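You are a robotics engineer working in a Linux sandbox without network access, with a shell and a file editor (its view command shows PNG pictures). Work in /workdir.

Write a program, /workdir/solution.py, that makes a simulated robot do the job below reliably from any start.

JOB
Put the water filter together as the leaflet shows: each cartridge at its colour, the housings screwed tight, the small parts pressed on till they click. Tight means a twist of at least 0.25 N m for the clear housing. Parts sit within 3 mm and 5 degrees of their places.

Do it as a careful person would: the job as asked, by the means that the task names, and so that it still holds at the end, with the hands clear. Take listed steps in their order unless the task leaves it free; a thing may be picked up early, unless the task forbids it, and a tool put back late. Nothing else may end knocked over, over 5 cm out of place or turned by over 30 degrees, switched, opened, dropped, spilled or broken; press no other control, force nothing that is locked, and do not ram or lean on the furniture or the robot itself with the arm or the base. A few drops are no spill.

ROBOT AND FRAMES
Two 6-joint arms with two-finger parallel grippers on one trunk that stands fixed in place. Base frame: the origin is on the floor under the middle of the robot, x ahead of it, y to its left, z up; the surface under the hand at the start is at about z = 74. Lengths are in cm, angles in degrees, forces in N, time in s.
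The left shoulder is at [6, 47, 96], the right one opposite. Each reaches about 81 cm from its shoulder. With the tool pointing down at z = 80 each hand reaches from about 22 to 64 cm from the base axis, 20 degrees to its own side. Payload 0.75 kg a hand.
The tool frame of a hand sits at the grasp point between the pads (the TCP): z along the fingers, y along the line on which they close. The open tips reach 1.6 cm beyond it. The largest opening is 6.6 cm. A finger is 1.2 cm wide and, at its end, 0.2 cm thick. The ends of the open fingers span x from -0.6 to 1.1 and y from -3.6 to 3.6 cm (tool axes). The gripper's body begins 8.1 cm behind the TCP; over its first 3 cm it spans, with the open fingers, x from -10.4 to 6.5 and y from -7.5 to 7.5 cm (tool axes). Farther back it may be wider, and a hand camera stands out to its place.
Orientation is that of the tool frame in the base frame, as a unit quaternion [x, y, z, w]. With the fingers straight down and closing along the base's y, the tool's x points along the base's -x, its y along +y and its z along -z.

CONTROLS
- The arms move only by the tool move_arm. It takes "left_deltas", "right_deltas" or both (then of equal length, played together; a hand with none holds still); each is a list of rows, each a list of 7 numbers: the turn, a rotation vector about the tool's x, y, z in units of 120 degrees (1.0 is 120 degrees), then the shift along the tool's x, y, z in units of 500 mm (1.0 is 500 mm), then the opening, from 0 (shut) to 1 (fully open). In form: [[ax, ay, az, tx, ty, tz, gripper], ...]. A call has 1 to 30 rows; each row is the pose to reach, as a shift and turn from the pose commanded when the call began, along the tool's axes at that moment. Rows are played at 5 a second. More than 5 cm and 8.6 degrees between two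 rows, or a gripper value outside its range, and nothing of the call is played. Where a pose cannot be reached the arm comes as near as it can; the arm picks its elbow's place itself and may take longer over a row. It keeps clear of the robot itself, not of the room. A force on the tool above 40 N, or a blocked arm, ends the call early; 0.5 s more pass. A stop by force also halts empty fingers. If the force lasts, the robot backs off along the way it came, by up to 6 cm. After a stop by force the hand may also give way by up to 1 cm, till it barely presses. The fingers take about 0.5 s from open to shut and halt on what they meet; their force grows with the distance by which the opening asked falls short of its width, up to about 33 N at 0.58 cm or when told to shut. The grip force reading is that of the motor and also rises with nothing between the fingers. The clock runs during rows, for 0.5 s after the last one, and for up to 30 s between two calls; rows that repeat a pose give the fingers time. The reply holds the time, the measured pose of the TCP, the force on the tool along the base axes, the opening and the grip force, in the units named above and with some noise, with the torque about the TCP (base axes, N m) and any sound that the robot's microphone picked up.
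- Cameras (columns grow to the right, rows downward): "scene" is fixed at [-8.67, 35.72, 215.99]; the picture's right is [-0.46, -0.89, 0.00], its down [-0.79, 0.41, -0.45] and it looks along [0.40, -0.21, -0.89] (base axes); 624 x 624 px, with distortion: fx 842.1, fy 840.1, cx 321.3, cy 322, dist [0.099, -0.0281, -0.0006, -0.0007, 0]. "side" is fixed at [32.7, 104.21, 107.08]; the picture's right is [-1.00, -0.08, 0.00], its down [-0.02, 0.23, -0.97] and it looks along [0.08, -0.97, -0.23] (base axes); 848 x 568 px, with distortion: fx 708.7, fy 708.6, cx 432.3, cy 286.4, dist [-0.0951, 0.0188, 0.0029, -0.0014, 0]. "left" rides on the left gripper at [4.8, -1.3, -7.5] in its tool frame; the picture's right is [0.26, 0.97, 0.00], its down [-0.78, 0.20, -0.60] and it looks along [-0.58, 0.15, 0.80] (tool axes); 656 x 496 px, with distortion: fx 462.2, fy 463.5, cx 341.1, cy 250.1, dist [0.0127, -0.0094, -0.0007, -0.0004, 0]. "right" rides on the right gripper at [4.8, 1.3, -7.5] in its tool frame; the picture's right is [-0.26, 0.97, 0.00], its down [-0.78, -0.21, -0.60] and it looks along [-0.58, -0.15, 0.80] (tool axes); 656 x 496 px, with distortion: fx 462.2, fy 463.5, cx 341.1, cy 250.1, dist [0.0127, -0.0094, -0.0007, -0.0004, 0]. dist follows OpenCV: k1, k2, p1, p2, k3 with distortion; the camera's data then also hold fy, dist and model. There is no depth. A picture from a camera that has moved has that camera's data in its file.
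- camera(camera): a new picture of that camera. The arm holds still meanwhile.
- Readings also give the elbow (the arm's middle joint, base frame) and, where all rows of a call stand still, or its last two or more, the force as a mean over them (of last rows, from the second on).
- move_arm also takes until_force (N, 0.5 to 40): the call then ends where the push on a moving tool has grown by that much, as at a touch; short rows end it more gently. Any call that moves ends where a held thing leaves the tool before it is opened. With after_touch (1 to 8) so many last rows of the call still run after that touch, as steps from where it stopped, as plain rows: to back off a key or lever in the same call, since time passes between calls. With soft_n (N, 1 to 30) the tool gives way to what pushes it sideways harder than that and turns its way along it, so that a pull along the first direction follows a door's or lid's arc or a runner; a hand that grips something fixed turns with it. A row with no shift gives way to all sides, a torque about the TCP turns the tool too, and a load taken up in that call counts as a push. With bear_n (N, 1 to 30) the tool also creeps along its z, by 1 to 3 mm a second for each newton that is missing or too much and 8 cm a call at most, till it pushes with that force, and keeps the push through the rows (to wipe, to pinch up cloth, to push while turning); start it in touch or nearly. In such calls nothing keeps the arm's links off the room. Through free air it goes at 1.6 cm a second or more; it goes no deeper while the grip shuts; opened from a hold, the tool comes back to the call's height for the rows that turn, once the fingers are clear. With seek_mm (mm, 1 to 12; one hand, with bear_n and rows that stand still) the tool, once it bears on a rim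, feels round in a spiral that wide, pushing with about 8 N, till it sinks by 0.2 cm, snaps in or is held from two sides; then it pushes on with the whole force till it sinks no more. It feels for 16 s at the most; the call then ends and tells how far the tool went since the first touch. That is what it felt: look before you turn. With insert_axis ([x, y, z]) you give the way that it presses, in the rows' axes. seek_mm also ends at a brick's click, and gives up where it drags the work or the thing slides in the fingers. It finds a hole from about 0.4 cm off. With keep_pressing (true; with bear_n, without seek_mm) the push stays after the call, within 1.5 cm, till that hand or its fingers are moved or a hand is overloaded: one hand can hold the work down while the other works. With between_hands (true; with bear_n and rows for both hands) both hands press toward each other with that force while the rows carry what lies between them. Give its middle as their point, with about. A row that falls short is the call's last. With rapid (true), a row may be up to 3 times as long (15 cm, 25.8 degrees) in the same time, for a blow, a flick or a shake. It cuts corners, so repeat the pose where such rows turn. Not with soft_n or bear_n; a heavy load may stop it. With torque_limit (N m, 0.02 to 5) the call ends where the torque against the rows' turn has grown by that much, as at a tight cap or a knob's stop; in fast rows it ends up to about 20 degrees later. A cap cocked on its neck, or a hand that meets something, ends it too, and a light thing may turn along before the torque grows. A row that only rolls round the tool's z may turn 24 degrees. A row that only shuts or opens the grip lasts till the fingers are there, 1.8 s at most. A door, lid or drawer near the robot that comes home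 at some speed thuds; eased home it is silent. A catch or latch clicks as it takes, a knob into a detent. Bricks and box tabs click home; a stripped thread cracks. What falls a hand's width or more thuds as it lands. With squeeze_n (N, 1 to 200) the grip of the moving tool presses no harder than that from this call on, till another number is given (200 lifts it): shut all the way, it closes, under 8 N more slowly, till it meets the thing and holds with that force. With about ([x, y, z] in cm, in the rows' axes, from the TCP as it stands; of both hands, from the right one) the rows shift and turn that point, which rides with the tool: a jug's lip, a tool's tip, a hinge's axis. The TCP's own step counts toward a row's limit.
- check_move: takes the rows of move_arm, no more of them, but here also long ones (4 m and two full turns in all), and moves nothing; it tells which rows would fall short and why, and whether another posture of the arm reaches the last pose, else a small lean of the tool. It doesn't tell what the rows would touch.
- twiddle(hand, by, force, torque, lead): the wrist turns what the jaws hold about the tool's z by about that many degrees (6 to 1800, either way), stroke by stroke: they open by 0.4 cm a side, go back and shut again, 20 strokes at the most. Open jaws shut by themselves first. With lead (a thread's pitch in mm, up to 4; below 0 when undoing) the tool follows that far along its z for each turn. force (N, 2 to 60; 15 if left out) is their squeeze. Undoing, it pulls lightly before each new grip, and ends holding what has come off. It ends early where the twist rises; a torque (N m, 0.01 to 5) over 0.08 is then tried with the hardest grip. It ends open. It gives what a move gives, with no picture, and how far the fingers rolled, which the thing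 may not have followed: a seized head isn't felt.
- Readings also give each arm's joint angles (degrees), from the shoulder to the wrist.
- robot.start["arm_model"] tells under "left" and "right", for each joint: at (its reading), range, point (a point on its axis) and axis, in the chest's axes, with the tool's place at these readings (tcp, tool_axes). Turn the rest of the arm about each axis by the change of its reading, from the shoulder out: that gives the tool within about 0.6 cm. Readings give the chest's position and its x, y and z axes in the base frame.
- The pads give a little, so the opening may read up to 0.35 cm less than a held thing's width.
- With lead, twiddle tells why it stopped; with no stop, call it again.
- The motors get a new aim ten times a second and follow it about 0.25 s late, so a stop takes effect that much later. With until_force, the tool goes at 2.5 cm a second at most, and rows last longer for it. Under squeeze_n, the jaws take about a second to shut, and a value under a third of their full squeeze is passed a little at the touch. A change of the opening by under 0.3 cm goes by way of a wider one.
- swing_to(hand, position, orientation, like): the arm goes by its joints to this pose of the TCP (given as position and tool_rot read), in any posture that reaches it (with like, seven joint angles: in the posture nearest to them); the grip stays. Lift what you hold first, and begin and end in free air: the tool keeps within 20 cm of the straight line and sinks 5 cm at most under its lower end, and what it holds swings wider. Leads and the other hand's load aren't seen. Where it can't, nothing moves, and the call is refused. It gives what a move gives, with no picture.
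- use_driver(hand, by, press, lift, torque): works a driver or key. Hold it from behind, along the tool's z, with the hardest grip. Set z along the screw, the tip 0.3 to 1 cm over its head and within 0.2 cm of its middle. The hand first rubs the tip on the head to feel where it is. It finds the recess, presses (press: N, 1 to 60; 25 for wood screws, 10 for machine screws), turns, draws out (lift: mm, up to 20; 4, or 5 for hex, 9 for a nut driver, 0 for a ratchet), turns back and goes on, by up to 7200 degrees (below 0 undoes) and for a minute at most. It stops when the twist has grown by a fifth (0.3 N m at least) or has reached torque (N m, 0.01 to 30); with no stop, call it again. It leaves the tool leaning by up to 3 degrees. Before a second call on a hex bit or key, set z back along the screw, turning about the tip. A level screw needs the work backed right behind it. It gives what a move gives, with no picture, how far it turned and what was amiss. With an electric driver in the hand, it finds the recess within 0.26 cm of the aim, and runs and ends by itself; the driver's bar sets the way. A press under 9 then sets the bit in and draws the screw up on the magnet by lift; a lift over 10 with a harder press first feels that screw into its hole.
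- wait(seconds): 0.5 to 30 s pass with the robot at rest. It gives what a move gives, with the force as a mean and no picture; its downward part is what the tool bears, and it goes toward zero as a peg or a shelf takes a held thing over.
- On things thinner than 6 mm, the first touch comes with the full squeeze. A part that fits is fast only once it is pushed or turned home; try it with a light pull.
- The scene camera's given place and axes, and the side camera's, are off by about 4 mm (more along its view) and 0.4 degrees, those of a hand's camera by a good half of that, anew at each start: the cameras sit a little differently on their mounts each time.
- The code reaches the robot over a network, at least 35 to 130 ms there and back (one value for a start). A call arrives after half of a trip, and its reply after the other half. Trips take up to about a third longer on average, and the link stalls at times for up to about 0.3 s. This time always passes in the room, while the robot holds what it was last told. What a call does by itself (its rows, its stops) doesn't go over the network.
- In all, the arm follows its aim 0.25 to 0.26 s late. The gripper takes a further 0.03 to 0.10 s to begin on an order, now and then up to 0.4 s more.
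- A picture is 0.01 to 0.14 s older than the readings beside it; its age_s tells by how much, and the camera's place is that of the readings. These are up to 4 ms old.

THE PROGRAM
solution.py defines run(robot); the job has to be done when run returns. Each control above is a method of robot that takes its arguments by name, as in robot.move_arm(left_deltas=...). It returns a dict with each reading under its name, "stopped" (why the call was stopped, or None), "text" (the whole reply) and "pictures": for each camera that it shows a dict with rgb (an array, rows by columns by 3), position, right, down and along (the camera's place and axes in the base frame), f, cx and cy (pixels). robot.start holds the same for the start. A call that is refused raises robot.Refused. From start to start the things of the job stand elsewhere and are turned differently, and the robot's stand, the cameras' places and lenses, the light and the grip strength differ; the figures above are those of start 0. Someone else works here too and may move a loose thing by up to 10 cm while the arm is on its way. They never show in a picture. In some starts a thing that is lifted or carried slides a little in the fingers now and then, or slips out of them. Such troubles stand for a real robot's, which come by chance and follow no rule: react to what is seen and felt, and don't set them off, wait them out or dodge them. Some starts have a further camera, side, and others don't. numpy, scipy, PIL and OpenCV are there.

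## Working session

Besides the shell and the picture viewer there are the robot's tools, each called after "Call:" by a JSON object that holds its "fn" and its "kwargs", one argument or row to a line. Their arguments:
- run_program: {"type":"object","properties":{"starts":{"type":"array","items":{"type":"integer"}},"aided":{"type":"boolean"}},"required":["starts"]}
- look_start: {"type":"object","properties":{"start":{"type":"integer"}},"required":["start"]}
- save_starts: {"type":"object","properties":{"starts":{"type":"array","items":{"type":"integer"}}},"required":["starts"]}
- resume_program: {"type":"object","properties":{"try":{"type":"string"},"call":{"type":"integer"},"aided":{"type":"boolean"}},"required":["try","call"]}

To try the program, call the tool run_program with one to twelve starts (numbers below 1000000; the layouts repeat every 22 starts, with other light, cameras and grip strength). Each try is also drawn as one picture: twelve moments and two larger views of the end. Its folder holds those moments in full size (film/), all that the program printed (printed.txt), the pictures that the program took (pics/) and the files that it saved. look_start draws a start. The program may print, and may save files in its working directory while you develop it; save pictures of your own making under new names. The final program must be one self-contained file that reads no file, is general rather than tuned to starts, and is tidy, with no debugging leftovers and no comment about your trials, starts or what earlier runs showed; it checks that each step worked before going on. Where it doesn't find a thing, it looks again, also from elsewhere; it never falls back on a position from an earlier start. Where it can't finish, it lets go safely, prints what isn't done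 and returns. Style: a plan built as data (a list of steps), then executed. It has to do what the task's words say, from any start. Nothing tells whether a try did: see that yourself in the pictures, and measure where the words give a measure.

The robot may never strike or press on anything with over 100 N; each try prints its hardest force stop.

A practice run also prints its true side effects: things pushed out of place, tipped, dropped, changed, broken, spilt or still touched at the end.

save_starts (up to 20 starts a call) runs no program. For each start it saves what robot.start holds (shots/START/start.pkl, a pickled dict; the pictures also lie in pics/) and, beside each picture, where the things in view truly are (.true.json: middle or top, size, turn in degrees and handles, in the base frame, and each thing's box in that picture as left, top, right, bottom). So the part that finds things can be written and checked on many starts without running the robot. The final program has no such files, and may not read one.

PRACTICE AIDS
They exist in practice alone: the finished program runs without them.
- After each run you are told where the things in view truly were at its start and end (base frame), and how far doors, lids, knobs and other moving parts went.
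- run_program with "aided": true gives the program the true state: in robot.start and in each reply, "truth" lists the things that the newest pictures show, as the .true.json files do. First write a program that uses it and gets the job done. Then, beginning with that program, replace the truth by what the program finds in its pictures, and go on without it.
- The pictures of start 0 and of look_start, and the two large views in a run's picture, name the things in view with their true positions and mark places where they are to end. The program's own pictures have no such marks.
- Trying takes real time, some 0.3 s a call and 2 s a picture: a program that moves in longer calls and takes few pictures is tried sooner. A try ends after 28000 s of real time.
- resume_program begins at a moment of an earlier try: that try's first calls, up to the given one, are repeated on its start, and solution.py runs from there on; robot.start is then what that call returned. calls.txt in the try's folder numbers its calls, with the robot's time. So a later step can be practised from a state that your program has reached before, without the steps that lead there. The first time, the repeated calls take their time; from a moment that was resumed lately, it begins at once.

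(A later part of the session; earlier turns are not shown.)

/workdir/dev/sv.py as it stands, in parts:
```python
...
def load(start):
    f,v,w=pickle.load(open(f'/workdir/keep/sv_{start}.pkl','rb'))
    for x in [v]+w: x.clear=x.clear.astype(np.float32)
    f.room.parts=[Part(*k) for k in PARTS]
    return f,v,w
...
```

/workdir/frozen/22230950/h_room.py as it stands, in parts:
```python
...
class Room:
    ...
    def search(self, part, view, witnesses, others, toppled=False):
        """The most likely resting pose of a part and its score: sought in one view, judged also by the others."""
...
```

```bash
cd /workdir && cat src/k_work.py; cat src/i_plan.py
```

```text
# ---------------------------------------------------------------- moving and looking

# The views from which an arm first sees the table: how far out, how far aside, how high and how much rolled.
TOUR = ((34, 0, 98, 0), (38, -25, 110, 15), (50, -20, 96, -20), (54, -10, 101, 5), (56, 8, 96, 25),
        (50, 22, 108, -25), (40, 25, 96, 0), (48, 4, 116, 30), (48, 0, 95, -35))


def parked(hand):
    azimuth = -84 if hand == "left" else 84
    return shoulder(hand) + 27 * heading(azimuth) + 5 * UP, tool_rot(azimuth)


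def poses_facing(hand, centre):
    """Poses high above the table from which the hand's camera sees a spot from many sides."""
    side = 1 if hand == "left" else -1
    for out, aside, z, roll in TOUR:
        p = shoulder(hand) + out * heading(bearing(centre - shoulder(hand)) + side * aside)
        p[2] = z
        d = centre - p
        tilt = np.clip(54 + np.degrees(np.arctan2(d[2], norm(d[:2]) + 7)), 0, 50)
        yield p, tool_rot(bearing(d) - 9 * side, tilt) @ rot_vec(side * roll * np.array([-0.58, 0.15 * side, 0.8]))


def poses_all_round(hand):
    """Poses from which the hand's camera sees the table all round its shoulder."""
    bearings = np.arange(-75, 51, 25) * (1 if hand == "left" else -1)
    return [(shoulder(hand) + out * heading(way) + 5 * UP, tool_rot(way, tilt))
            for out, tilt, ways in ((19, -8, bearings), (36, 0, bearings[::-1])) for way in ways]


class Lookout:
    """Moves the arms clear of things, one at a time, and keeps the picture of the room up to date."""

    def __init__(self, robot):
        self.robot, self.room = robot, None
        self.arms = [Arm(robot, hand) for hand in HANDS]
        self.cameras = {arm: HandCamera(arm) for arm in self.arms}
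        self.arm = self.arms[0]  # the one that may be out over the table
        self.measured_by = None  # the arm whose camera last measured the base
        self.part = self.held = None  # the part in the hand, and its pose in the tool frame
        self.scene_shift, self.scene_white = np.zeros(3), None
        self.doubted = []

    def reach(self, pose):
        q = self.arm.solve(*pose)
        if q is None:
            raise Trouble("a pose is out of reach")
        return q

    def follow(self, path):
        if not self.arm.follow(path, rest=1):
            raise Trouble("the arm was stopped")

    def travel(self, q):
        if np.abs(q - self.arm.q).max() > 1:
            load, self.arm.bias = placed(self.part.shape, self.held) if self.part else NOTHING, np.zeros(6)
            self.follow(route(self.arm, q, self.room.points(), self.room.floor, load))

    def glide(self, pose, step=1.5):
        path = self.arm.line(self.arm.pose, pose, step)
        if path is None:
            raise Trouble("a pose is out of reach")
        self.follow(path)

    def park(self):
        self.travel(self.reach(parked(self.arm.hand)))
        if self.arm.stopped:
            self.arm.swing(*parked(self.arm.hand))

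    def use(self, arm):
        if arm is not self.arm or arm.stopped:
            self.park()
            self.arm = arm

    def look(self):
        return self.cameras[self.arm].look()

    def scene(self):
        view = View(self.robot.camera(camera="scene")["pictures"]["scene"])
        view.p, view.white = view.p + self.scene_shift, self.scene_white or white_of([view])
        return view

    def covers(self):
        """Tubes over the arms and what they hold."""
        load = placed(placed(self.part.shape, self.held), self.arm.pose) if self.part else NOTHING
        return np.vstack([load] + [arm_tubes(arm) for arm in self.arms])

    def tour(self, arm, poses):
        """Pictures from poses high above the table; the arm ends parked."""
        views = []
        for q in itertools.starmap(arm.solve, poses):
            if q is not None:
                arm.follow(arm.arc(arm.q, q), rest=1)
                views.append(self.cameras[arm].snap())
        arm.follow(arm.arc(arm.q, arm.solve(*parked(arm.hand))))
        arm.swing(*parked(arm.hand))
        return views

    def survey(self):
        """Calibrates the arms and finds all things; gives the cartridges' colours in the order of the sockets."""
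        for arm in self.arms:
            arm.swing(*parked(arm.hand))
        scene = self.scene()
        self.scene_white = tuple(scene.white)
        guess = fit_base(BASE_SHAPE, find_base(scene), [scene], NOTHING, 1.8, 0.01)[0]
        tours = [self.tour(arm, poses_facing(arm.hand, guess[0] + [6, 0, -2])) for arm in self.arms]
        spots, miss = calibrate(list(self.cameras.values()), tours)
        for camera, tour in zip(self.cameras.values(), tours):
            camera.white = white_of(tour)
            for view in tour:
                view.white = camera.white
        views, scene = tours[0][::2] + tours[1][::2], self.scene()
        guess = fit_base(BASE_SHAPE, find_base(scene), [scene], NOTHING, 1.8, 0.01)[0]
        base, share = fit_base(BASE_SHAPE, [guess], views, NOTHING, 1.8, 0.5)
        note('survey', miss, share, base[0], bearing(base[1][:, 0]), [arm.offset for arm in self.arms])
        if miss > 1 or share < 0.4:
            raise Trouble("the base is not found")
        self.scene_shift = self.scene_shift + base[0] - guess[0]
        scene.p = scene.p + base[0] - guess[0]
        self.room = Room(base, find_leaflet(spots, base))
        self.find_parts(scene, views, [False])
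        self.room.map_clutter(scene, self.covers(), views)
        return read_patches(base, views)

    def missing(self):
        return [part for part in self.room.parts if part.pose is None and not part.seat and part is not self.part]

    def find_parts(self, view, witnesses, ways):
        """Seeks the parts whose places are not known: standing, or also toppled."""
        for part in self.missing():
            score, pose = max((self.room.search(part, view, witnesses, self.covers(), toppled) for toppled in ways),
                              key=lambda found: found[0])
            note('found', part.name, score, pose and (pose[0], pose[1][:, 2], bearing(pose[1][:, 0])))
            if score > 0.16 + 0.12 * len(part.missed_at):
                self.room.put(part, pose, strayed=any(ways))

    def look_again(self):
        """Parks, and seeks the base if it has been moved and the parts whose places are not known."""
        self.park()
        scene, room = self.scene(), self.room
        if room.base_has_moved(scene, self.covers()):
            others = np.vstack([self.covers(), room.loose_tubes()])
            guess = min(find_base(scene), key=lambda pose: norm(turn_of(pose[1] @ room.base[1].T)))
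            guesses = [(np.r_[guess[0][:2], room.base[0][2]], guess[1]), room.base]
            room.base = fit_base(room.filter_shape(), guesses, [scene], others, 1.8, 0.01)[0]
            self.measured_by = None
        for part in room.gone(scene, self.covers()):
            part.pose = None
        self.find_parts(scene, [], [False, True])

    def look_round(self, part):
        """Seeks a part with the hands' cameras: round the base, and then all round each shoulder."""
        best = (0.0, None)
        for arm, poses in ([(arm, poses_facing(arm.hand, self.room.base[0] * [0.8, 1, 1])) for arm in self.arms]
                           + [(arm, poses_all_round(arm.hand)) for arm in self.arms]):
            if best[0] < 0.42:
                self.use(arm)
                self.park()
                views = self.tour(arm, poses)
                for view in views:
                    self.cameras[arm].place(view)
                covers = np.vstack([arm_tubes(other) for other in self.arms if other is not arm])
                for view, toppled in itertools.product(views, (False, True)):
                    witnesses = [other for other in views if other is not view]
                    best = max(best, self.room.search(part, view, witnesses, covers, toppled), key=lambda f: f[0])
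                note('sought', part.name, best[0], best[1] and (best[1][0], best[1][1][:, 2]))
        if best[0] < 0.16:
            part.missed_at = []
            raise Trouble(f"the {part.name} is not found")
        self.room.put(part, best[1], strayed=True)

    def watch(self):
        """Checks from above that nothing has been moved."""
        scene = self.scene()
        moved = self.room.gone(scene, self.covers()) + ["base"] * self.room.base_has_moved(scene, self.covers())
        moved = [thing for thing in moved if thing not in self.doubted]
        self.doubted += moved
        for part in self.room.loose():
            if part in moved:
                part.pose = None
        if moved:
            raise Trouble("something has been moved")

    def observe(self, tubes, others, count):
        """Pictures of the tubes from one or two sides."""
        views, mount = [], self.cameras[self.arm].mount
        self.arm.grip = 1.0
        for q in viewpoints(self.arm, mount, skin(tubes), self.room, others, count):
            self.travel(q)
            if self.arm.opening < FULL_OPENING - 0.2:
                self.arm.set_grip(FULL_OPENING)
            views.append(self.look())
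        return views

    def inspect(self, kind, seat, *unsure):
        """Looks at a seat from two sides and measures the base anew, by all but the unsure parts on it."""
        room = self.room
        tubes = placed(SHAPES[kind], within(room.base, seat))
        views = self.observe(tubes, room.tubes(unsure), 2)
        others = np.vstack([room.loose_tubes()] + [tubes] * len(unsure))
        base, share = room.base, 0.0
        for wide in (0.5, 2.0, 4.0):
            if share < (0.5 if wide < 4 else 0.4):
                base, share = max((base, share), fit_base(room.filter_shape(unsure), [room.base], views, others,
                                                          wide, 0.1), key=lambda fit: fit[1])
        note('base', base[0] - room.base[0], bearing(base[1][:, 0]) - bearing(room.base[1][:, 0]), share)
        if share < 0.34:
            raise Trouble("the base is not where it was")
        room.base, self.measured_by = base, self.arm
        return views

    def locate(self, part, views, wide, least=0.3):
        """Measures a loose part anew and tells if it is there; the last of the views must show it too."""
        others, (p, R) = self.room.tubes([part]), part.pose
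        astray = self.room.astray(part)
        yaws = np.arange(-3, 4) * 5 * wide if R[2, 2] < 0.85 or part.kind in POINTED else [0]
        guesses = [(p, rot_z(yaw) @ R) for yaw in yaws]
        if astray and R[2, 2] > 0.999 and wide > 1:
            guesses += [(p + rise * UP, rot_vec(lean * heading(way)) @ R)
                        for rise, lean in ((0.7, 16), (1.2, 0)) for way in range(0, 360, 45 if lean else 360)]
        spread = [0.3, 0.3, 0.04 + 0.1 * (len(views) > 1) + 0.2 * astray, *[0.01 + 3 * astray] * 2, len(yaws) - 0.99]
        found = sorted((best_near(part, [guess], views, others, wide) for guess in guesses), key=lambda item: -item[0])
        starts = [pose for _, pose in found[:3]]
        if part.strayed and part.kind in FLAT_TOPPED and abs(R[2, 2]) > 0.85 and wide > 1:
            starts.append(best_near(part, [upside_down(part.shape, starts[0])], views, others, 0.7)[1])
        pose, share = max((fit_part(part, pose, views, others, spread, (10, 6, 4, 3, 2)) for pose in starts),
                          key=lambda fit: fit[1])
        if share < (0.62 if astray else 0.45) and len(views) > 1 and wide > 1:
            slanted = any_slant(part, middle(part.shape, pose), views, others)
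            note('any slant', share, slanted[1])
            pose, share = slanted if slanted[1] > share + 0.05 else (pose, share)
        score = best_near(part, [pose], views[-1:], others, 0.15)[0]
        note('locate', part.name, pose[0] - p, turn_of(pose[1] @ R.T), share, score, shown(part, pose, views[-1], others))
        shot(views[-1], [placed(part.shape, pose)], 'locate')
        if share < least or score < 0.15 and shown(part, pose, views[-1], others) > 0.2:
            return False
        part.pose = pose
        return True

    def examine(self, part):
        """Pictures by which a loose part is measured anew: from two sides, unless one leaves no doubt."""
        tubes, others = placed(part.shape, part.pose), self.room.tubes([part])
        plain = not (part.strayed or part.kind in POINTED or self.room.astray(part))
        for count, least in [(1, 0.4)] * plain + [(2, 0.3)]:
            views = self.observe(tubes, others, count)
            if self.locate(part, views, 1.5, least):
                return views
        part.missed_at.append(middle(part.shape, part.pose))
        raise part.lose()


# ---------------------------------------------------------------- keeping clear

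def box_gap(*beyond):
    """The distance from a box, given how far points lie beyond each pair of its faces."""
    return np.sqrt(sum(np.maximum(d, 0) ** 2 for d in beyond)) + np.minimum(functools.reduce(np.maximum, beyond), 0)


def tube_gap(points, tubes):
    axis, length = unit(tubes[:, 3:6] - tubes[:, :3]), norm(tubes[:, 3:6] - tubes[:, :3])
    along = points @ axis.T - (tubes[:, :3] * axis).sum(1)
    apart = (points ** 2).sum(1)[:, None] - 2 * points @ tubes[:, :3].T + (tubes[:, :3] ** 2).sum(1)
    radial = np.sqrt(np.maximum(apart - along ** 2, 0))
    return box_gap(radial - tubes[:, 6], np.abs(along - length / 2) - length / 2).min(initial=9)


def finger_gap(points, opening):
    """The least distance of points in the tool frame from the fingers."""
    x, y, z = points[(np.abs(points - [0, 0, -3]) < [6, 9.5, 8]).all(1)].T
    low, high, inner, outer = (np.interp(-z, -FINGER[:, 0], FINGER[:, k]) for k in range(1, 5))
    side = np.abs(y) - opening / 2
    return box_gap(np.maximum(low - x, x - high), np.maximum(inner - side, side - outer),
                   np.maximum(z - FINGER[0, 0], FINGER[-1, 0] - z)).min(initial=9)


def body_gap(points, hand):
    """The least distance of points in the tool frame from the rail, the bracket, the wrist and the camera."""
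    x, y, z = points[(np.abs(points - [-2, 0, -15]) < [13, 11, 12]).all(1)].T
    y = y if hand == "right" else -y
    return min(gap.min(initial=9) for gap in (
        box_gap(np.abs(x) - np.interp(np.abs(y), [3, 7.5], [3.3, 2.2]), np.abs(y) - 7.5, np.abs(z + 9.6) - 1.5),
        box_gap(np.abs(x + 7) - 4, np.abs(y) - 2.2, np.abs(z + 11.75) - 2.25),
        box_gap(np.hypot(x, y) - 3.5, np.abs(z + 16.5) - 7),
        np.sqrt((x - 5.4) ** 2 + (y - 1.45) ** 2 + np.maximum(z + 8.3, 0) ** 2 + np.minimum(z + 11, 0) ** 2) - 1.4))


BODY_CORNERS = np.array([(x, side * y, z) for side in (-1, 1) for x, y, z in (
    (6.6, 2.0, -7.4), (6.8, 2.0, -11), (2.2, 7.5, -8.1), (-2.2, 7.5, -8.1), (-11, 2.2, -9.5), (-11, 2.2, -14))])


def heights(p, R, opening):
    """The lowest point of the fingers and of the gripper's body, for a pose or for a stack of poses."""
    fingers = np.array([finger_corners(opening, side) for side in (-1, 1)]).reshape(-1, 3)
    return [p[..., 2] + (R[..., 2, :] @ corners.T).min(-1) for corners in (fingers, BODY_CORNERS)]


def forearm(hand, q):
    points = chain(hand, q)[2]
    return np.array([[*points[2], *points[3], 3.5, 0, 0, 1]])


def clearance(arm, q, points, floor, opening, load):
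    """How far the arm, with the tubes that it carries, is from the points and the table in this posture."""
    p, R = forward(arm.hand, q + arm.offset)
    local, carried = (points - p) @ R, placed(load, (p, R))
    near = local[norm(local) < 19]
    slope = norm(unit(carried[:, 3:6] - carried[:, :3])[:, :2])
    lowest = (np.minimum(carried[:, 2], carried[:, 5]) - carried[:, 6] * slope).min(initial=200)
    return min(finger_gap(near, opening), body_gap(local, arm.hand), tube_gap(near, load),
               tube_gap(points[points[:, 2] > floor + 8], forearm(arm.hand, q + arm.offset)),
               min(lowest, *heights(p, R, opening)) - floor)


def raised(arm, q, level, back=0):
    """A posture with the tool turned the same way, but back along its fingers and at this height at least;
    it is drawn in as far as need be."""
    p, R = forward(arm.hand, q + arm.offset)
    p = p - back * R[:, 2]
    inward = unit((shoulder(arm.hand) - p) * [1, 1, 0])
    poses = ((p + max(level - p[2], 0) * UP + drawn * inward, R) for drawn in range(24))
    return next((found for found in itertools.starmap(arm.solve, poses) if found is not None), q)


def route(arm, goal, points, floor, load):
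    """Joint readings that lead to the goal, as low as the things on the table allow."""
    def gaps(path):
        return np.array([clearance(arm, q, points, floor, arm.opening, load) for q in path])

    ends, best = np.minimum(gaps([arm.q, goal]), 3), (np.inf,)
    for level, back in itertools.product((0, 85, 90, 95, 101, 107, 113), (0, 7)):
        stops = [arm.q, raised(arm, arm.q, 0, back), raised(arm, arm.q, level, back),
                 raised(arm, goal, level, back), raised(arm, goal, 0, back), goal]
        legs = [(a, b) for a, b in itertools.pairwise(stops) if np.abs(b - a).max() > 0.05] or [(arm.q, goal)]
        fine = [q for a, b in legs for q in arm.arc(a, b, 2.0, 7.0)]
        steps = np.arange(1, len(fine) + 1)
        wanted = np.minimum(np.minimum(ends[0] + 0.4 * steps, ends[1] + 0.4 * steps[::-1]) - 0.5, 2.8)
        best = min(best, (max((wanted - gaps(fine)).max(), 0), level, legs), key=lambda item: item[0])
        if best[0] == 0:
            break
    if best[0] > 1.6:
        raise Trouble("there is no clear way")
    return [q for a, b in best[2] for q in arm.arc(a, b) + [b]][:-1]


# ---------------------------------------------------------------- choosing grasps

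# Ways to hold each part: the height on it, its width there, the spot of the pads (x, z), and a cost.
GRIPS = {"seal": [(0.19, 5.86, 0.35, 1.0, 0), (0.19, 5.86, 0.66, 1.45, 3)],
         "cartridge": [(5.2, 3.9, 0.3, 0.6, 0), (6.5, 3.9, 0.3, 1.1, 2)],
         "end cap": [(1.95, 1.74, 0.42, 1.25, 0), (1.0, 3.4, 0.3, 1.0, 4)],
         "housing": [(7.2, 5.56, 0.3, 0.6, 0), (8.5, 5.56, 0.3, 0.9, 1)],
         "drain cap": [(1.3, 1.94, 0.3, 1.0, 0), (1.7, 1.94, 0.42, 1.3, 1)],
         "elbow": [(1.8, 2.34, 0.3, 0.9, 0), (2.3, 2.34, 0.42, 1.25, 1)],
         "spout": [(5.4, 0.8, 0.3, 0.6, 0), (2.3, 3.6, 0.3, 0.9, 1), (9.0, 0.8, 0.3, 0.6, 5)],
         "knob": [(1.5, 2.92, 0.3, 0.9, 0)],
         "post": [(0.55, 0.9, 0.42, 1.25, 0)]}
TILTS = (0, 10, 18, 26, 34, 41, 48, 55, 61, 72, 90, 125, -50, -125)
SPINS = np.arange(0, 360, 10)
TO_PICK, TO_LEAVE = 2.4, 1.2  # how much wider than the part the fingers open
LIFT = 3.5  # how far a part goes straight up from the table
REGRASP = 5.0  # the cost of setting a part down and taking it anew


class Hold:
    """One way to hold a kind of part: the tool's poses in the part's frame, one for each spin round its axis."""

    def __init__(self, kind, grip, tilt):
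        self.height, self.width, x, z, cost = grip
        self.kind, self.pad, self.tilt = kind, np.array([x, 0, z]), tilt
        self.R = np.array([tool_rot(spin, tilt) for spin in SPINS])
        self.p = self.height * UP - self.R @ self.pad
        own = shell(SHAPES[kind], 0.3)
        wider = own[(norm(own[:, :2]) > self.width / 2 + 0.15)]
        self.cost = np.full(len(SPINS), cost + min(((tilt - 28) / 24) ** 2, 3.0))
        for k, (p, R) in enumerate(zip(self.p, self.R)):
            fingers = min(finger_gap((wider - p) @ R + [0, 0, back], opening)
                          for back, opening in ((0, self.width), (2, self.opening(TO_LEAVE)), (4, FULL_OPENING)))
            body = body_gap((own - p) @ R, "right")
            self.cost[k] += cramp(min(5 * fingers, body)) / 2

    def opening(self, more):
        return min(self.width + more, FULL_OPENING)

    def under(self, tool, pose):
        """How far the fingertips stand out under a seal in this pose, for the tool's pose or poses."""
        return np.maximum(pose[0][2] - heights(*tool, self.width)[0], 0) * (self.kind == "seal")

    def letting_go(self, tool, pose):
        """The tool's pose or poses, raised till the fingertips are level with this pose of a seal."""
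        return tool[0] + np.multiply.outer(self.under(tool, pose), UP), tool[1]


@functools.cache
def holds(kind):
    return [Hold(kind, grip, tilt) for grip in GRIPS[kind] for tilt in TILTS]


def cramp(gap):
    return 6 * max(1 - gap / 2.5, 0) ** 2 if gap > 0.25 else np.inf


def stand_costs(arm, hold, p, R, points, room, rise, more, enough=None, anywhere=False):
    """The cost of each of several tool poses at which a part is taken or left. The tool goes `rise` straight up
    with the part, and back along its fingers without it. Only the `enough` easiest poses that work are judged.
    With `anywhere`, the arm's reach is left out of account."""
    opening, floor = hold.opening(more), room.floor
    ground = np.where(beyond_base(room.base, p) < 0, room.base[0][2], floor)
    moves = [(p, opening), (p - 4 * R[:, :, 2], opening), (p + rise * UP, hold.width)]
    q = np.array([inverse(arm.hand, at, R) - arm.offset for at, _ in moves])
    tips, body = heights(p, R, opening)
    cost = np.where((tips > ground - 0.2) & (body > floor + 0.5), 0.0 if anywhere else strain(q).max(0), np.inf)
    worked = 0
    for k in np.argsort(cost)[:np.isfinite(cost).sum()]:
        if worked == enough:
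            cost[k] = np.inf
            continue
        above = points[points[:, 2] > min(tips[k], body[k] - 2.5) - 0.03]
        beside = above[:, 2] > max(tips[k] - 0.03, ground[k] + 0.01)
        link = NOTHING if anywhere else forearm(arm.hand, q[0, k] + arm.offset)
        gap = min(body[k] - floor, tube_gap(above[above[:, 2] > floor + 8], link))
        for at, width in moves:
            if gap > 0.25:
                local = (above - at[k]) @ R[k]
                gap = min(gap, 2.5 * finger_gap(local[beside], width), body_gap(local, arm.hand))
        cost[k] += cramp(gap)
        worked += gap > 1.8
    return cost


def nearby(points, pose):
    return points[norm((points - pose[0])[:, :2]) < 32]


def all_stands(arms, kind, room, pose, points, rise, more, leaving=False, every=False):
    """The costs of taking or leaving a part in this pose, by arm, hold and spin."""
    points, enough = nearby(points, pose), None if every or kind in POINTED else 2
    costs = np.full((len(arms), len(holds(kind)), len(SPINS)), np.inf)
    for (i, arm), (j, hold) in itertools.product(enumerate(arms), enumerate(holds(kind))):
        if np.isfinite(hold.cost).any():
            tool = pose[0] + hold.p @ pose[1].T, pose[1] @ hold.R
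            costs[i, j] = stand_costs(arm, hold, *(hold.letting_go(tool, pose) if leaving else tool),
                                      points, room, rise, more, enough)
    return costs
```

```bash
cd /workdir && python - <<'E'
import glob,re,json,cv2,numpy as np
fs=sorted(glob.glob('runs/034_start156/pics/*.png'),key=lambda f:int(re.search(r'/(\d+)_',f).group(1)))
for f in fs:
    n=int(re.search(r'/(\d+)_',f).group(1))
    if n>800:
        j=json.load(open(f[:-4]+'.json')) if glob.glob(f[:-4]+'.json') else {}
        print(n,f.split('_')[-1][:-4],np.round(j.get('position',[0]),1),np.round(j.get('along',[0]),2))
E
```

```text
(no output)
```

```bash
cd /workdir && ls runs/034_start156/pics | head -20; python - <<'E'
import glob,re,json,cv2,numpy as np,os
fs=sorted(glob.glob('runs/034_start156/pics/*.png'),key=lambda f:int(os.path.basename(f).split('_')[0]))
print(len(fs), fs[-3:])
E
```

```text
000_left.json
000_left.png
000_right.json
000_right.png
000_scene.json
000_scene.png
000_side.json
000_side.png
003_scene.json
003_scene.png
005_left.json
005_left.png
007_left.json
007_left.png
010_left.json
010_left.png
012_left.json
012_left.png
015_left.json
015_left.png
454 ['runs/034_start156/pics/2258_left.png', 'runs/034_start156/pics/2272_left.png', 'runs/034_start156/pics/2274_left.png']
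```

```bash
cd /workdir && python - <<'E'
import glob,re,json,cv2,numpy as np,os
fs=sorted(glob.glob('runs/034_start156/pics/*.png'),key=lambda f:int(os.path.basename(f).split('_')[0]))
for f in fs:
    n=int(os.path.basename(f).split('_')[0])
    if n>800:
        j=json.load(open(f[:-4]+'.json'))
        print(n,f.split('_')[-1][:-4],np.round(j.get('position',[0]),1),np.round(j.get('along',[0]),2))
E
```

```text
801 scene [ 25.1   9.  179.1] [ 0.23 -0.04 -0.97]
802 left [ 50.5  15.7 102.2] [ 0.83 -0.27 -0.48]
809 left [50.9 16.  91.9] [ 0.84 -0.26 -0.48]
814 left [ 45.3  16.8 102.4] [ 0.56 -0.2  -0.81]
816 left [55.5 26.4 95.8] [ 0.17 -0.77 -0.62]
846 left [ 50.4  24.7 102.1] [ 0.33 -0.54 -0.77]
848 left [45.  13.  96.2] [ 0.72  0.   -0.69]
878 left [ 50.6  24.6 102.1] [ 0.34 -0.55 -0.77]
880 left [45.  13.  95.9] [ 0.72 -0.   -0.69]
904 left [45.4 12.9 95.2] [ 0.72  0.02 -0.7 ]
906 left [ 50.5  24.7 100.8] [ 0.34 -0.53 -0.77]
911 right [ 40.1 -16.8  89.8] [ 0.26  0.54 -0.8 ]
913 right [34.3 -6.4 89.7] [ 0.59 -0.05 -0.8 ]
914 scene [ 25.1   9.  179.1] [ 0.23 -0.04 -0.97]
917 right [34.5 -8.  85. ] [ 0.88 -0.01 -0.47]
922 right [36.2 -7.4 81.8] [ 0.88 -0.01 -0.47]
925 right [36.4 -7.2 85.8] [ 0.89  0.   -0.46]
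928 scene [ 25.1   9.  179.1] [ 0.23 -0.04 -0.97]
929 right [ 40.6 -18.4  86.5] [-0.76  0.45 -0.46]
939 right [ 56.5 -22.7  90.7] [ 0.44  0.75 -0.49]
941 right [45.6 -9.1 98.6] [ 0.74  0.11 -0.67]
943 right [ 25.1 -10.2  89.5] [ 0.53 -0.25 -0.81]
945 right [ 27.1 -21.6  89.8] [ 0.43  0.42 -0.8 ]
946 scene [ 25.1   9.  179.1] [ 0.23 -0.04 -0.97]
949 right [29.4 -2.9 80.1] [ 0.34 -0.94 -0.  ]
954 right [30.7 -5.8 78.1] [ 0.34 -0.94 -0.  ]
957 right [30.9 -5.5 81.7] [ 0.35 -0.94 -0.01]
960 scene [ 25.1   9.  179.1] [ 0.23 -0.04 -0.97]
961 right [ 60.7 -13.8  85.3] [0.61 0.79 0.01]
970 right [ 61.  -14.2  84.6] [0.63 0.78 0.02]
979 right [ 61.1 -14.2  84.7] [0.62 0.79 0.02]
988 right [ 61.1 -14.2  84.7] [0.61 0.79 0.02]
997 right [ 61.1 -14.3  84.8] [0.61 0.79 0.02]
1006 right [ 61.2 -14.2  84.8] [0.61 0.79 0.02]
1015 right [ 61.3 -14.2  84.8] [0.61 0.79 0.02]
1024 right [ 61.1 -14.2  84.7] [0.61 0.79 0.02]
1034 right [ 61.  -14.1  84.9] [0.61 0.79 0.02]
1043 right [ 61.3 -14.4  84.6] [0.61 0.79 0.02]
1052 right [ 61.  -14.2  84.8] [0.62 0.79 0.02]
1061 right [ 61.1 -14.2  84.6] [0.61 0.79 0.02]
1070 right [ 61.2 -14.4  84.7] [0.61 0.79 0.02]
1079 right [ 61.1 -14.2  84.6] [0.61 0.8  0.02]
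1088 right [ 61.3 -14.2  84.6] [0.61 0.79 0.03]
1093 scene [ 25.1   9.  179.1] [ 0.23 -0.04 -0.97]
1095 scene [ 25.1   9.  179.1] [ 0.23 -0.04 -0.97]
1096 right [ 50.1 -19.2  82.4] [-0.49  0.87  0.  ]
1106 right [ 57.1 -22.8  90.5] [ 0.45  0.74 -0.5 ]
1108 right [45.8 -9.1 98.3] [ 0.74  0.11 -0.67]
1110 right [36.2 -6.  89.6] [ 0.53 -0.25 -0.81]
1112 right [ 38.2 -17.7  89.7] [ 0.43  0.42 -0.8 ]
1113 scene [ 25.1   9.  179.1] [ 0.23 -0.04 -0.97]
1116 right [ 52.8 -20.8  80.1] [-0.52  0.86  0.01]
1121 right [ 51.4 -18.4  78.2] [-0.54  0.84  0.02]
1124 right [ 52.1 -18.2  82.2] [-0.53  0.85  0.01]
1126 scene [ 25.1   9.  179.1] [ 0.23 -0.04 -0.97]
1127 right [ 61.  -14.2  85.4] [0.57 0.82 0.01]
1136 right [ 61.2 -14.5  84.9] [0.59 0.81 0.02]
1145 right [ 61.4 -14.6  84.9] [0.58 0.81 0.02]
1154 right [ 61.2 -14.5  84.9] [0.58 0.81 0.02]
1163 right [ 61.3 -14.6  84.8] [0.59 0.81 0.02]
1172 right [ 61.3 -14.4  84.9] [0.58 0.82 0.02]
1181 right [ 61.1 -14.4  84.7] [0.6  0.8  0.02]
1190 right [ 61.1 -14.3  84.9] [0.59 0.81 0.02]
1199 right [ 61.3 -14.3  84.3] [0.57 0.82 0.05]
1209 right [ 61.5 -14.6  84.5] [0.57 0.82 0.05]
1218 right [ 61.4 -14.7  84.5] [0.57 0.82 0.06]
1227 right [ 61.4 -14.6  84.4] [0.58 0.82 0.05]
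1236 right [ 61.2 -14.5  84.6] [0.59 0.81 0.05]
1245 right [ 61.  -14.3  84.4] [0.6  0.8  0.05]
1254 right [ 61.2 -14.5  84.5] [0.6  0.8  0.05]
1258 scene [ 25.1   9.  179.1] [ 0.23 -0.04 -0.97]
1260 scene [ 25.1   9.  179.1] [ 0.23 -0.04 -0.97]
1261 right [ 41.9 -21.1  82.5] [-0.77  0.64  0.04]
1271 right [ 56.9 -22.8  91.1] [ 0.45  0.75 -0.49]
1273 right [45.6 -9.  98.4] [ 0.74  0.11 -0.66]
1275 right [ 25.6 -10.7  89.9] [ 0.53 -0.26 -0.81]
1277 right [ 27.4 -22.   89.7] [ 0.43  0.42 -0.8 ]
1278 scene [ 25.1   9.  179.1] [ 0.23 -0.04 -0.97]
1281 right [ 44.8 -22.3  80.4] [-0.79  0.62  0.01]
1286 right [ 42.1 -21.   78.1] [-0.78  0.63  0.01]
1289 right [ 42.6 -20.8  81.8] [-0.78  0.63  0.01]
1291 scene [ 25.1   9.  179.1] [ 0.23 -0.04 -0.97]
1292 right [ 60.5 -13.5  85.4] [0.61 0.79 0.  ]
1301 right [ 60.9 -14.2  84.6] [0.64 0.77 0.02]
1310 right [ 61.1 -14.4  84.7] [0.61 0.79 0.02]
1319 right [ 61.  -14.2  84.7] [0.62 0.78 0.02]
1328 right [ 61.  -14.4  84.6] [0.62 0.79 0.02]
1337 right [ 61.  -14.3  84.7] [0.61 0.79 0.02]
1346 right [ 61.  -14.3  84.6] [0.62 0.79 0.02]
1355 right [ 60.9 -14.3  84.7] [0.62 0.79 0.02]
1364 right [ 61.  -14.1  84.8] [0.62 0.79 0.02]
1373 right [ 60.9 -14.3  84.6] [0.61 0.79 0.01]
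1383 right [ 61.1 -14.3  84.7] [0.61 0.79 0.02]
1392 right [ 61.1 -14.3  84.8] [0.61 0.79 0.02]
1401 right [ 61.2 -14.3  84.6] [0.61 0.79 0.02]
1410 right [ 61.1 -14.4  84.8] [0.61 0.79 0.02]
1419 right [ 61.1 -14.5  84.7] [0.61 0.79 0.01]
1423 scene [ 25.1   9.  179.1] [ 0.23 -0.04 -0.97]
1425 scene [ 25.1   9.  179.1] [ 0.23 -0.04 -0.97]
1426 right [29.8 -3.8 82.6] [0.18 0.98 0.  ]
1436 right [ 56.6 -22.8  90.6] [ 0.45  0.74 -0.5 ]
1438 right [45.6 -9.  98. ] [ 0.74  0.1  -0.67]
1440 right [21.2  6.6 89.8] [ 0.59 -0.05 -0.8 ]
1442 right [27.1 -3.2 89.5] [ 0.26  0.54 -0.8 ]
1443 scene [ 25.1   9.  179.1] [ 0.23 -0.04 -0.97]
1446 right [29.8 -6.9 80.1] [0.18 0.98 0.01]
1451 right [29.9 -3.6 78. ] [0.16 0.99 0.01]
1454 right [30.  -3.4 81.6] [0.16 0.99 0.02]
1456 scene [ 25.1   9.  179.1] [ 0.23 -0.04 -0.97]
1457 right [ 61.  -13.6  85.1] [0.6  0.8  0.01]
1466 right [ 60.9 -13.9  84.7] [0.62 0.79 0.03]
1475 right [ 61.3 -14.   84.8] [0.61 0.79 0.03]
1484 right [ 61.1 -13.8  84.7] [0.61 0.79 0.03]
1493 right [ 61.2 -14.1  84.7] [0.61 0.79 0.02]
1502 right [ 61.  -14.   84.6] [0.61 0.79 0.03]
1511 right [ 61.2 -13.9  84.5] [0.62 0.79 0.02]
1520 right [ 61.2 -14.   84.7] [0.62 0.79 0.02]
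1529 right [ 61.2 -13.9  84.5] [0.62 0.79 0.02]
1538 right [ 61.1 -14.   84.6] [0.62 0.79 0.03]
1547 right [ 61.2 -14.   84.6] [0.62 0.78 0.02]
1557 right [ 61.4 -14.1  84.5] [0.62 0.78 0.03]
1566 right [ 61.1 -13.9  84.6] [0.62 0.79 0.03]
1575 right [ 61.3 -14.   84.6] [0.62 0.79 0.03]
1584 right [ 61.2 -14.   84.5] [0.62 0.79 0.02]
1588 scene [ 25.1   9.  179.1] [ 0.23 -0.04 -0.97]
1590 scene [ 25.1   9.  179.1] [ 0.23 -0.04 -0.97]
1591 right [ 49.8 -20.4  82.2] [-0.49  0.87  0.01]
1600 right [ 56.7 -22.8  90.4] [ 0.44  0.75 -0.5 ]
1602 right [45.7 -8.9 98. ] [ 0.74  0.1  -0.66]
1604 right [36.7 -5.9 89.5] [ 0.48 -0.35 -0.81]
1606 right [ 36.6 -17.7  89.7] [ 0.49  0.34 -0.8 ]
1607 scene [ 25.1   9.  179.1] [ 0.23 -0.04 -0.97]
1610 right [ 51.9 -22.2  80.4] [-0.51  0.86  0.01]
1615 right [ 49.8 -20.2  77.9] [-0.5   0.86  0.02]
1618 right [ 50.2 -20.1  81.8] [-0.5   0.87  0.01]
1620 scene [ 25.1   9.  179.1] [ 0.23 -0.04 -0.97]
1621 right [ 61.2 -14.   85. ] [0.55 0.83 0.01]
1630 right [ 61.4 -14.5  84.4] [0.57 0.82 0.02]
1639 right [ 61.4 -14.5  84.3] [0.58 0.82 0.02]
1648 right [ 61.6 -14.4  84.4] [0.57 0.82 0.02]
1657 right [ 61.5 -14.6  84.3] [0.57 0.82 0.02]
1666 right [ 61.6 -14.4  84.5] [0.57 0.82 0.03]
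1675 right [ 61.4 -14.3  84.3] [0.57 0.82 0.02]
1684 right [ 61.4 -14.5  84.3] [0.58 0.82 0.02]
1693 right [ 61.5 -14.6  84.4] [0.57 0.82 0.02]
1702 right [ 61.4 -14.5  84.3] [0.57 0.82 0.02]
1711 right [ 61.5 -14.4  84.4] [0.57 0.82 0.02]
1720 right [ 61.4 -14.6  84.5] [0.57 0.82 0.02]
1730 right [ 61.5 -14.5  84.4] [0.57 0.82 0.03]
1739 right [ 61.5 -14.4  84.4] [0.57 0.82 0.02]
1748 right [ 61.4 -14.5  84.4] [0.57 0.82 0.02]
1752 scene [ 25.1   9.  179.1] [ 0.23 -0.04 -0.97]
1754 scene [ 25.1   9.  179.1] [ 0.23 -0.04 -0.97]
1755 right [ 40.5 -20.9  82.3] [-0.79  0.62  0.01]
1765 right [ 56.6 -22.9  90.8] [ 0.44  0.75 -0.49]
1767 right [45.5 -9.  98.2] [ 0.74  0.1  -0.67]
1769 right [ 25.9 -22.3  89.7] [ 0.43  0.42 -0.8 ]
1771 right [ 23.6 -10.6  89.6] [ 0.53 -0.26 -0.81]
1772 scene [ 25.1   9.  179.1] [ 0.23 -0.04 -0.97]
1776 right [ 43.4 -22.   80. ] [-0.8   0.6   0.01]
1781 right [ 40.2 -20.7  78. ] [-0.8   0.6   0.01]
1784 right [ 40.5 -20.6  81.4] [-0.8   0.6   0.02]
1786 scene [ 25.1   9.  179.1] [ 0.23 -0.04 -0.97]
1787 right [ 60.6 -13.8  85.3] [0.58 0.81 0.01]
1796 right [ 61.3 -14.6  84.6] [0.58 0.81 0.02]
1805 right [ 61.1 -14.4  84.4] [0.6  0.8  0.02]
1814 right [ 60.8 -14.4  84.5] [0.61 0.79 0.02]
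1823 right [ 61.1 -14.4  84.5] [0.6  0.8  0.02]
1832 right [ 61.  -14.3  84.5] [0.6  0.8  0.02]
1841 right [ 61.  -14.4  84.4] [0.6  0.8  0.02]
1850 right [ 60.9 -14.3  84.5] [0.61 0.79 0.02]
1859 right [ 61.  -14.3  84.6] [0.6  0.8  0.02]
1868 right [ 61.2 -14.5  84.5] [0.61 0.79 0.02]
1877 right [ 61.1 -14.5  84.4] [0.6  0.8  0.02]
1886 right [ 61.2 -14.4  84.4] [0.6  0.8  0.02]
1895 right [ 61.3 -14.6  84.6] [0.6  0.8  0.02]
1905 right [ 61.2 -14.4  84.5] [0.61 0.8  0.02]
1914 right [ 61.4 -14.4  84.4] [0.6  0.8  0.02]
1922 scene [ 25.1   9.  179.1] [ 0.23 -0.04 -0.97]
1924 scene [ 25.1   9.  179.1] [ 0.23 -0.04 -0.97]
1925 right [ 49.5 -21.4  82.5] [-0.5   0.86  0.01]
1933 right [ 56.5 -23.2  90.5] [ 0.44  0.75 -0.49]
1935 right [45.4 -9.6 98.2] [ 0.74  0.1  -0.67]
1937 right [36.1 -6.9 89.8] [ 0.48 -0.34 -0.81]
1939 right [ 36.3 -18.3  89.7] [ 0.5   0.33 -0.8 ]
1940 scene [ 25.1   9.  179.1] [ 0.23 -0.04 -0.97]
1943 right [ 51.8 -23.4  80.2] [-0.51  0.86  0.01]
1947 right [ 49.6 -20.8  77.9] [-0.52  0.86  0.01]
1950 right [ 49.5 -20.9  81.2] [-0.51  0.86  0.02]
1952 scene [ 25.1   9.  179.1] [ 0.23 -0.04 -0.97]
1953 right [ 40.3 -20.9  82.9] [-0.81  0.59 -0.03]
1961 right [ 25.5 -22.5  89.9] [ 0.43  0.42 -0.8 ]
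1963 right [ 23.4 -11.1  89.7] [ 0.53 -0.26 -0.81]
1964 scene [ 25.1   9.  179.1] [ 0.23 -0.04 -0.97]
1968 right [ 42.8 -22.7  80.4] [-0.77  0.64  0.01]
1971 right [ 40.  -21.4  78.1] [-0.77  0.64  0.01]
1974 right [ 40.  -21.5  81.7] [-0.77  0.64  0.  ]
1976 scene [ 25.1   9.  179.1] [ 0.23 -0.04 -0.97]
1977 right [ 60.5 -14.2  85.1] [0.58 0.81 0.  ]
1984 right [ 60.7 -14.4  84.3] [0.59 0.81 0.01]
1993 right [ 60.5 -14.5  84.3] [0.62 0.79 0.01]
2002 right [ 60.7 -14.4  84.5] [0.58 0.81 0.02]
2012 right [ 56.4 -23.2  90.5] [ 0.45  0.74 -0.49]
2014 right [45.3 -9.5 98.3] [ 0.74  0.11 -0.67]
2017 left [46.8 23.  92.4] [ 0.58 -0.08 -0.81]
2019 left [54.5 32.1 92.1] [ 0.17 -0.62 -0.76]
2022 scene [ 25.1   9.  179.1] [ 0.23 -0.04 -0.97]
2036 left [52.1 33.8 92.1] [ 0.17 -0.63 -0.76]
2038 left [44.6 24.4 92.2] [ 0.58 -0.08 -0.81]
2041 scene [ 25.1   9.  179.1] [ 0.23 -0.04 -0.97]
2053 left [57.  31.9 92.2] [ 0.43 -0.47 -0.77]
2055 left [45.  24.4 89.4] [ 0.86  0.02 -0.52]
2058 scene [ 25.1   9.  179.1] [ 0.23 -0.04 -0.97]
2069 left [46.6 26.  93.2] [ 0.73  0.02 -0.68]
2071 left [57.2 35.1 91.7] [ 0.36 -0.53 -0.77]
2076 scene [ 25.1   9.  179.1] [ 0.23 -0.04 -0.97]
2093 left [59.9 39.8 91.9] [-0.03 -0.66 -0.75]
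2095 left [49.6 33.7 92.1] [ 0.55 -0.29 -0.78]
2097 left [28.4  2.8 89.8] [ 0.4  -0.45 -0.8 ]
2098 scene [ 25.1   9.  179.1] [ 0.23 -0.04 -0.97]
2102 left [22.9 -2.9 79.2] [ 1.    0.04 -0.05]
2106 left [26.  -3.4 77.2] [ 1.    0.03 -0.05]
2109 left [25.9 -3.4 80.3] [ 1.    0.03 -0.05]
2112 scene [ 25.1   9.  179.1] [ 0.23 -0.04 -0.97]
2113 left [61.5 26.5 85.5] [ 0.25 -0.97  0.07]
2122 left [61.2 26.4 83.9] [ 0.26 -0.96  0.07]
2132 left [59.  32.8 94. ] [ 0.17 -0.77 -0.61]
2134 left [ 45.7  17.9 102.2] [ 0.57 -0.1  -0.81]
2137 right [ 56.5 -22.7  87. ] [ 0.71  0.22 -0.67]
2138 scene [ 25.1   9.  179.1] [ 0.23 -0.04 -0.97]
2141 right [ 58.  -20.5  83.5] [ 0.93  0.16 -0.34]
2144 right [ 60.  -19.8  80.3] [ 0.93  0.16 -0.34]
2147 right [ 60.2 -19.8  83.7] [ 0.92  0.17 -0.34]
2149 scene [ 25.1   9.  179.1] [ 0.23 -0.04 -0.97]
2150 right [32.3  2.1 84.9] [ 0.47 -0.81 -0.35]
2159 left [29.5  2.3 89.7] [ 0.4  -0.45 -0.8 ]
2160 scene [ 25.1   9.  179.1] [ 0.23 -0.04 -0.97]
2163 left [30.   1.2 85.1] [ 0.68 -0.55 -0.48]
2168 left [31.   0.  81.7] [ 0.68 -0.55 -0.48]
2171 left [31.1 -0.1 85.4] [ 0.68 -0.56 -0.47]
2173 scene [ 25.1   9.  179.1] [ 0.23 -0.04 -0.97]
2174 left [52.5 32.2 88.8] [ 0.81 -0.39 -0.45]
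2183 left [52.4 32.4 87.6] [ 0.8  -0.38 -0.45]
2192 left [52.4 32.3 87.6] [ 0.81 -0.38 -0.44]
2201 left [52.2 32.5 87.5] [ 0.82 -0.39 -0.42]
2210 left [52.1 32.8 87.3] [ 0.85 -0.39 -0.37]
2216 left [52.  32.7 87.1] [ 0.84 -0.39 -0.37]
2230 left [46.3 30.3 90.8] [ 0.74 -0.11 -0.66]
2232 left [54.6 38.2 93. ] [ 0.28 -0.59 -0.76]
2234 left [ 42.5  15.4 101.2] [ 0.14 -0.63 -0.77]
2236 left [ 32.3   3.6 101.5] [ 0.55 -0.09 -0.83]
2237 scene [ 25.1   9.  179.1] [ 0.23 -0.04 -0.97]
2240 left [36.  -2.7 84.2] [ 0.89  0.41 -0.19]
2243 left [38.7 -1.9 81.6] [ 0.89  0.41 -0.18]
2246 left [38.7 -2.  85. ] [ 0.9   0.4  -0.19]
2248 scene [ 25.1   9.  179.1] [ 0.23 -0.04 -0.97]
2249 left [43.1 28.5 89.1] [ 0.99 -0.07 -0.14]
2258 left [43.2 28.7 87.8] [ 0.99 -0.07 -0.14]
2272 left [ 45.7  20.2 101.6] [ 0.31  0.44 -0.84]
2274 left [38.7 30.4 98.6] [ 0.74 -0.11 -0.67]
```

```bash
cd /workdir && python - <<'E'
import glob,cv2,numpy as np
ims=[]
for n in (939,961,970,1088,1127,1984,2002,2012,2014):
    f=glob.glob(f'runs/034_start156/pics/{n:03d}_*.png')[0]
    a=cv2.imread(f); a=cv2.resize(a,(600,454)); cv2.putText(a,str(n),(5,20),0,.7,(0,0,255),2); ims.append(a)
cv2.imwrite('pics/s.png',np.vstack([np.hstack(ims[i:i+3]) for i in range(0,9,3)]))
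E
```

```text
(no output)
```

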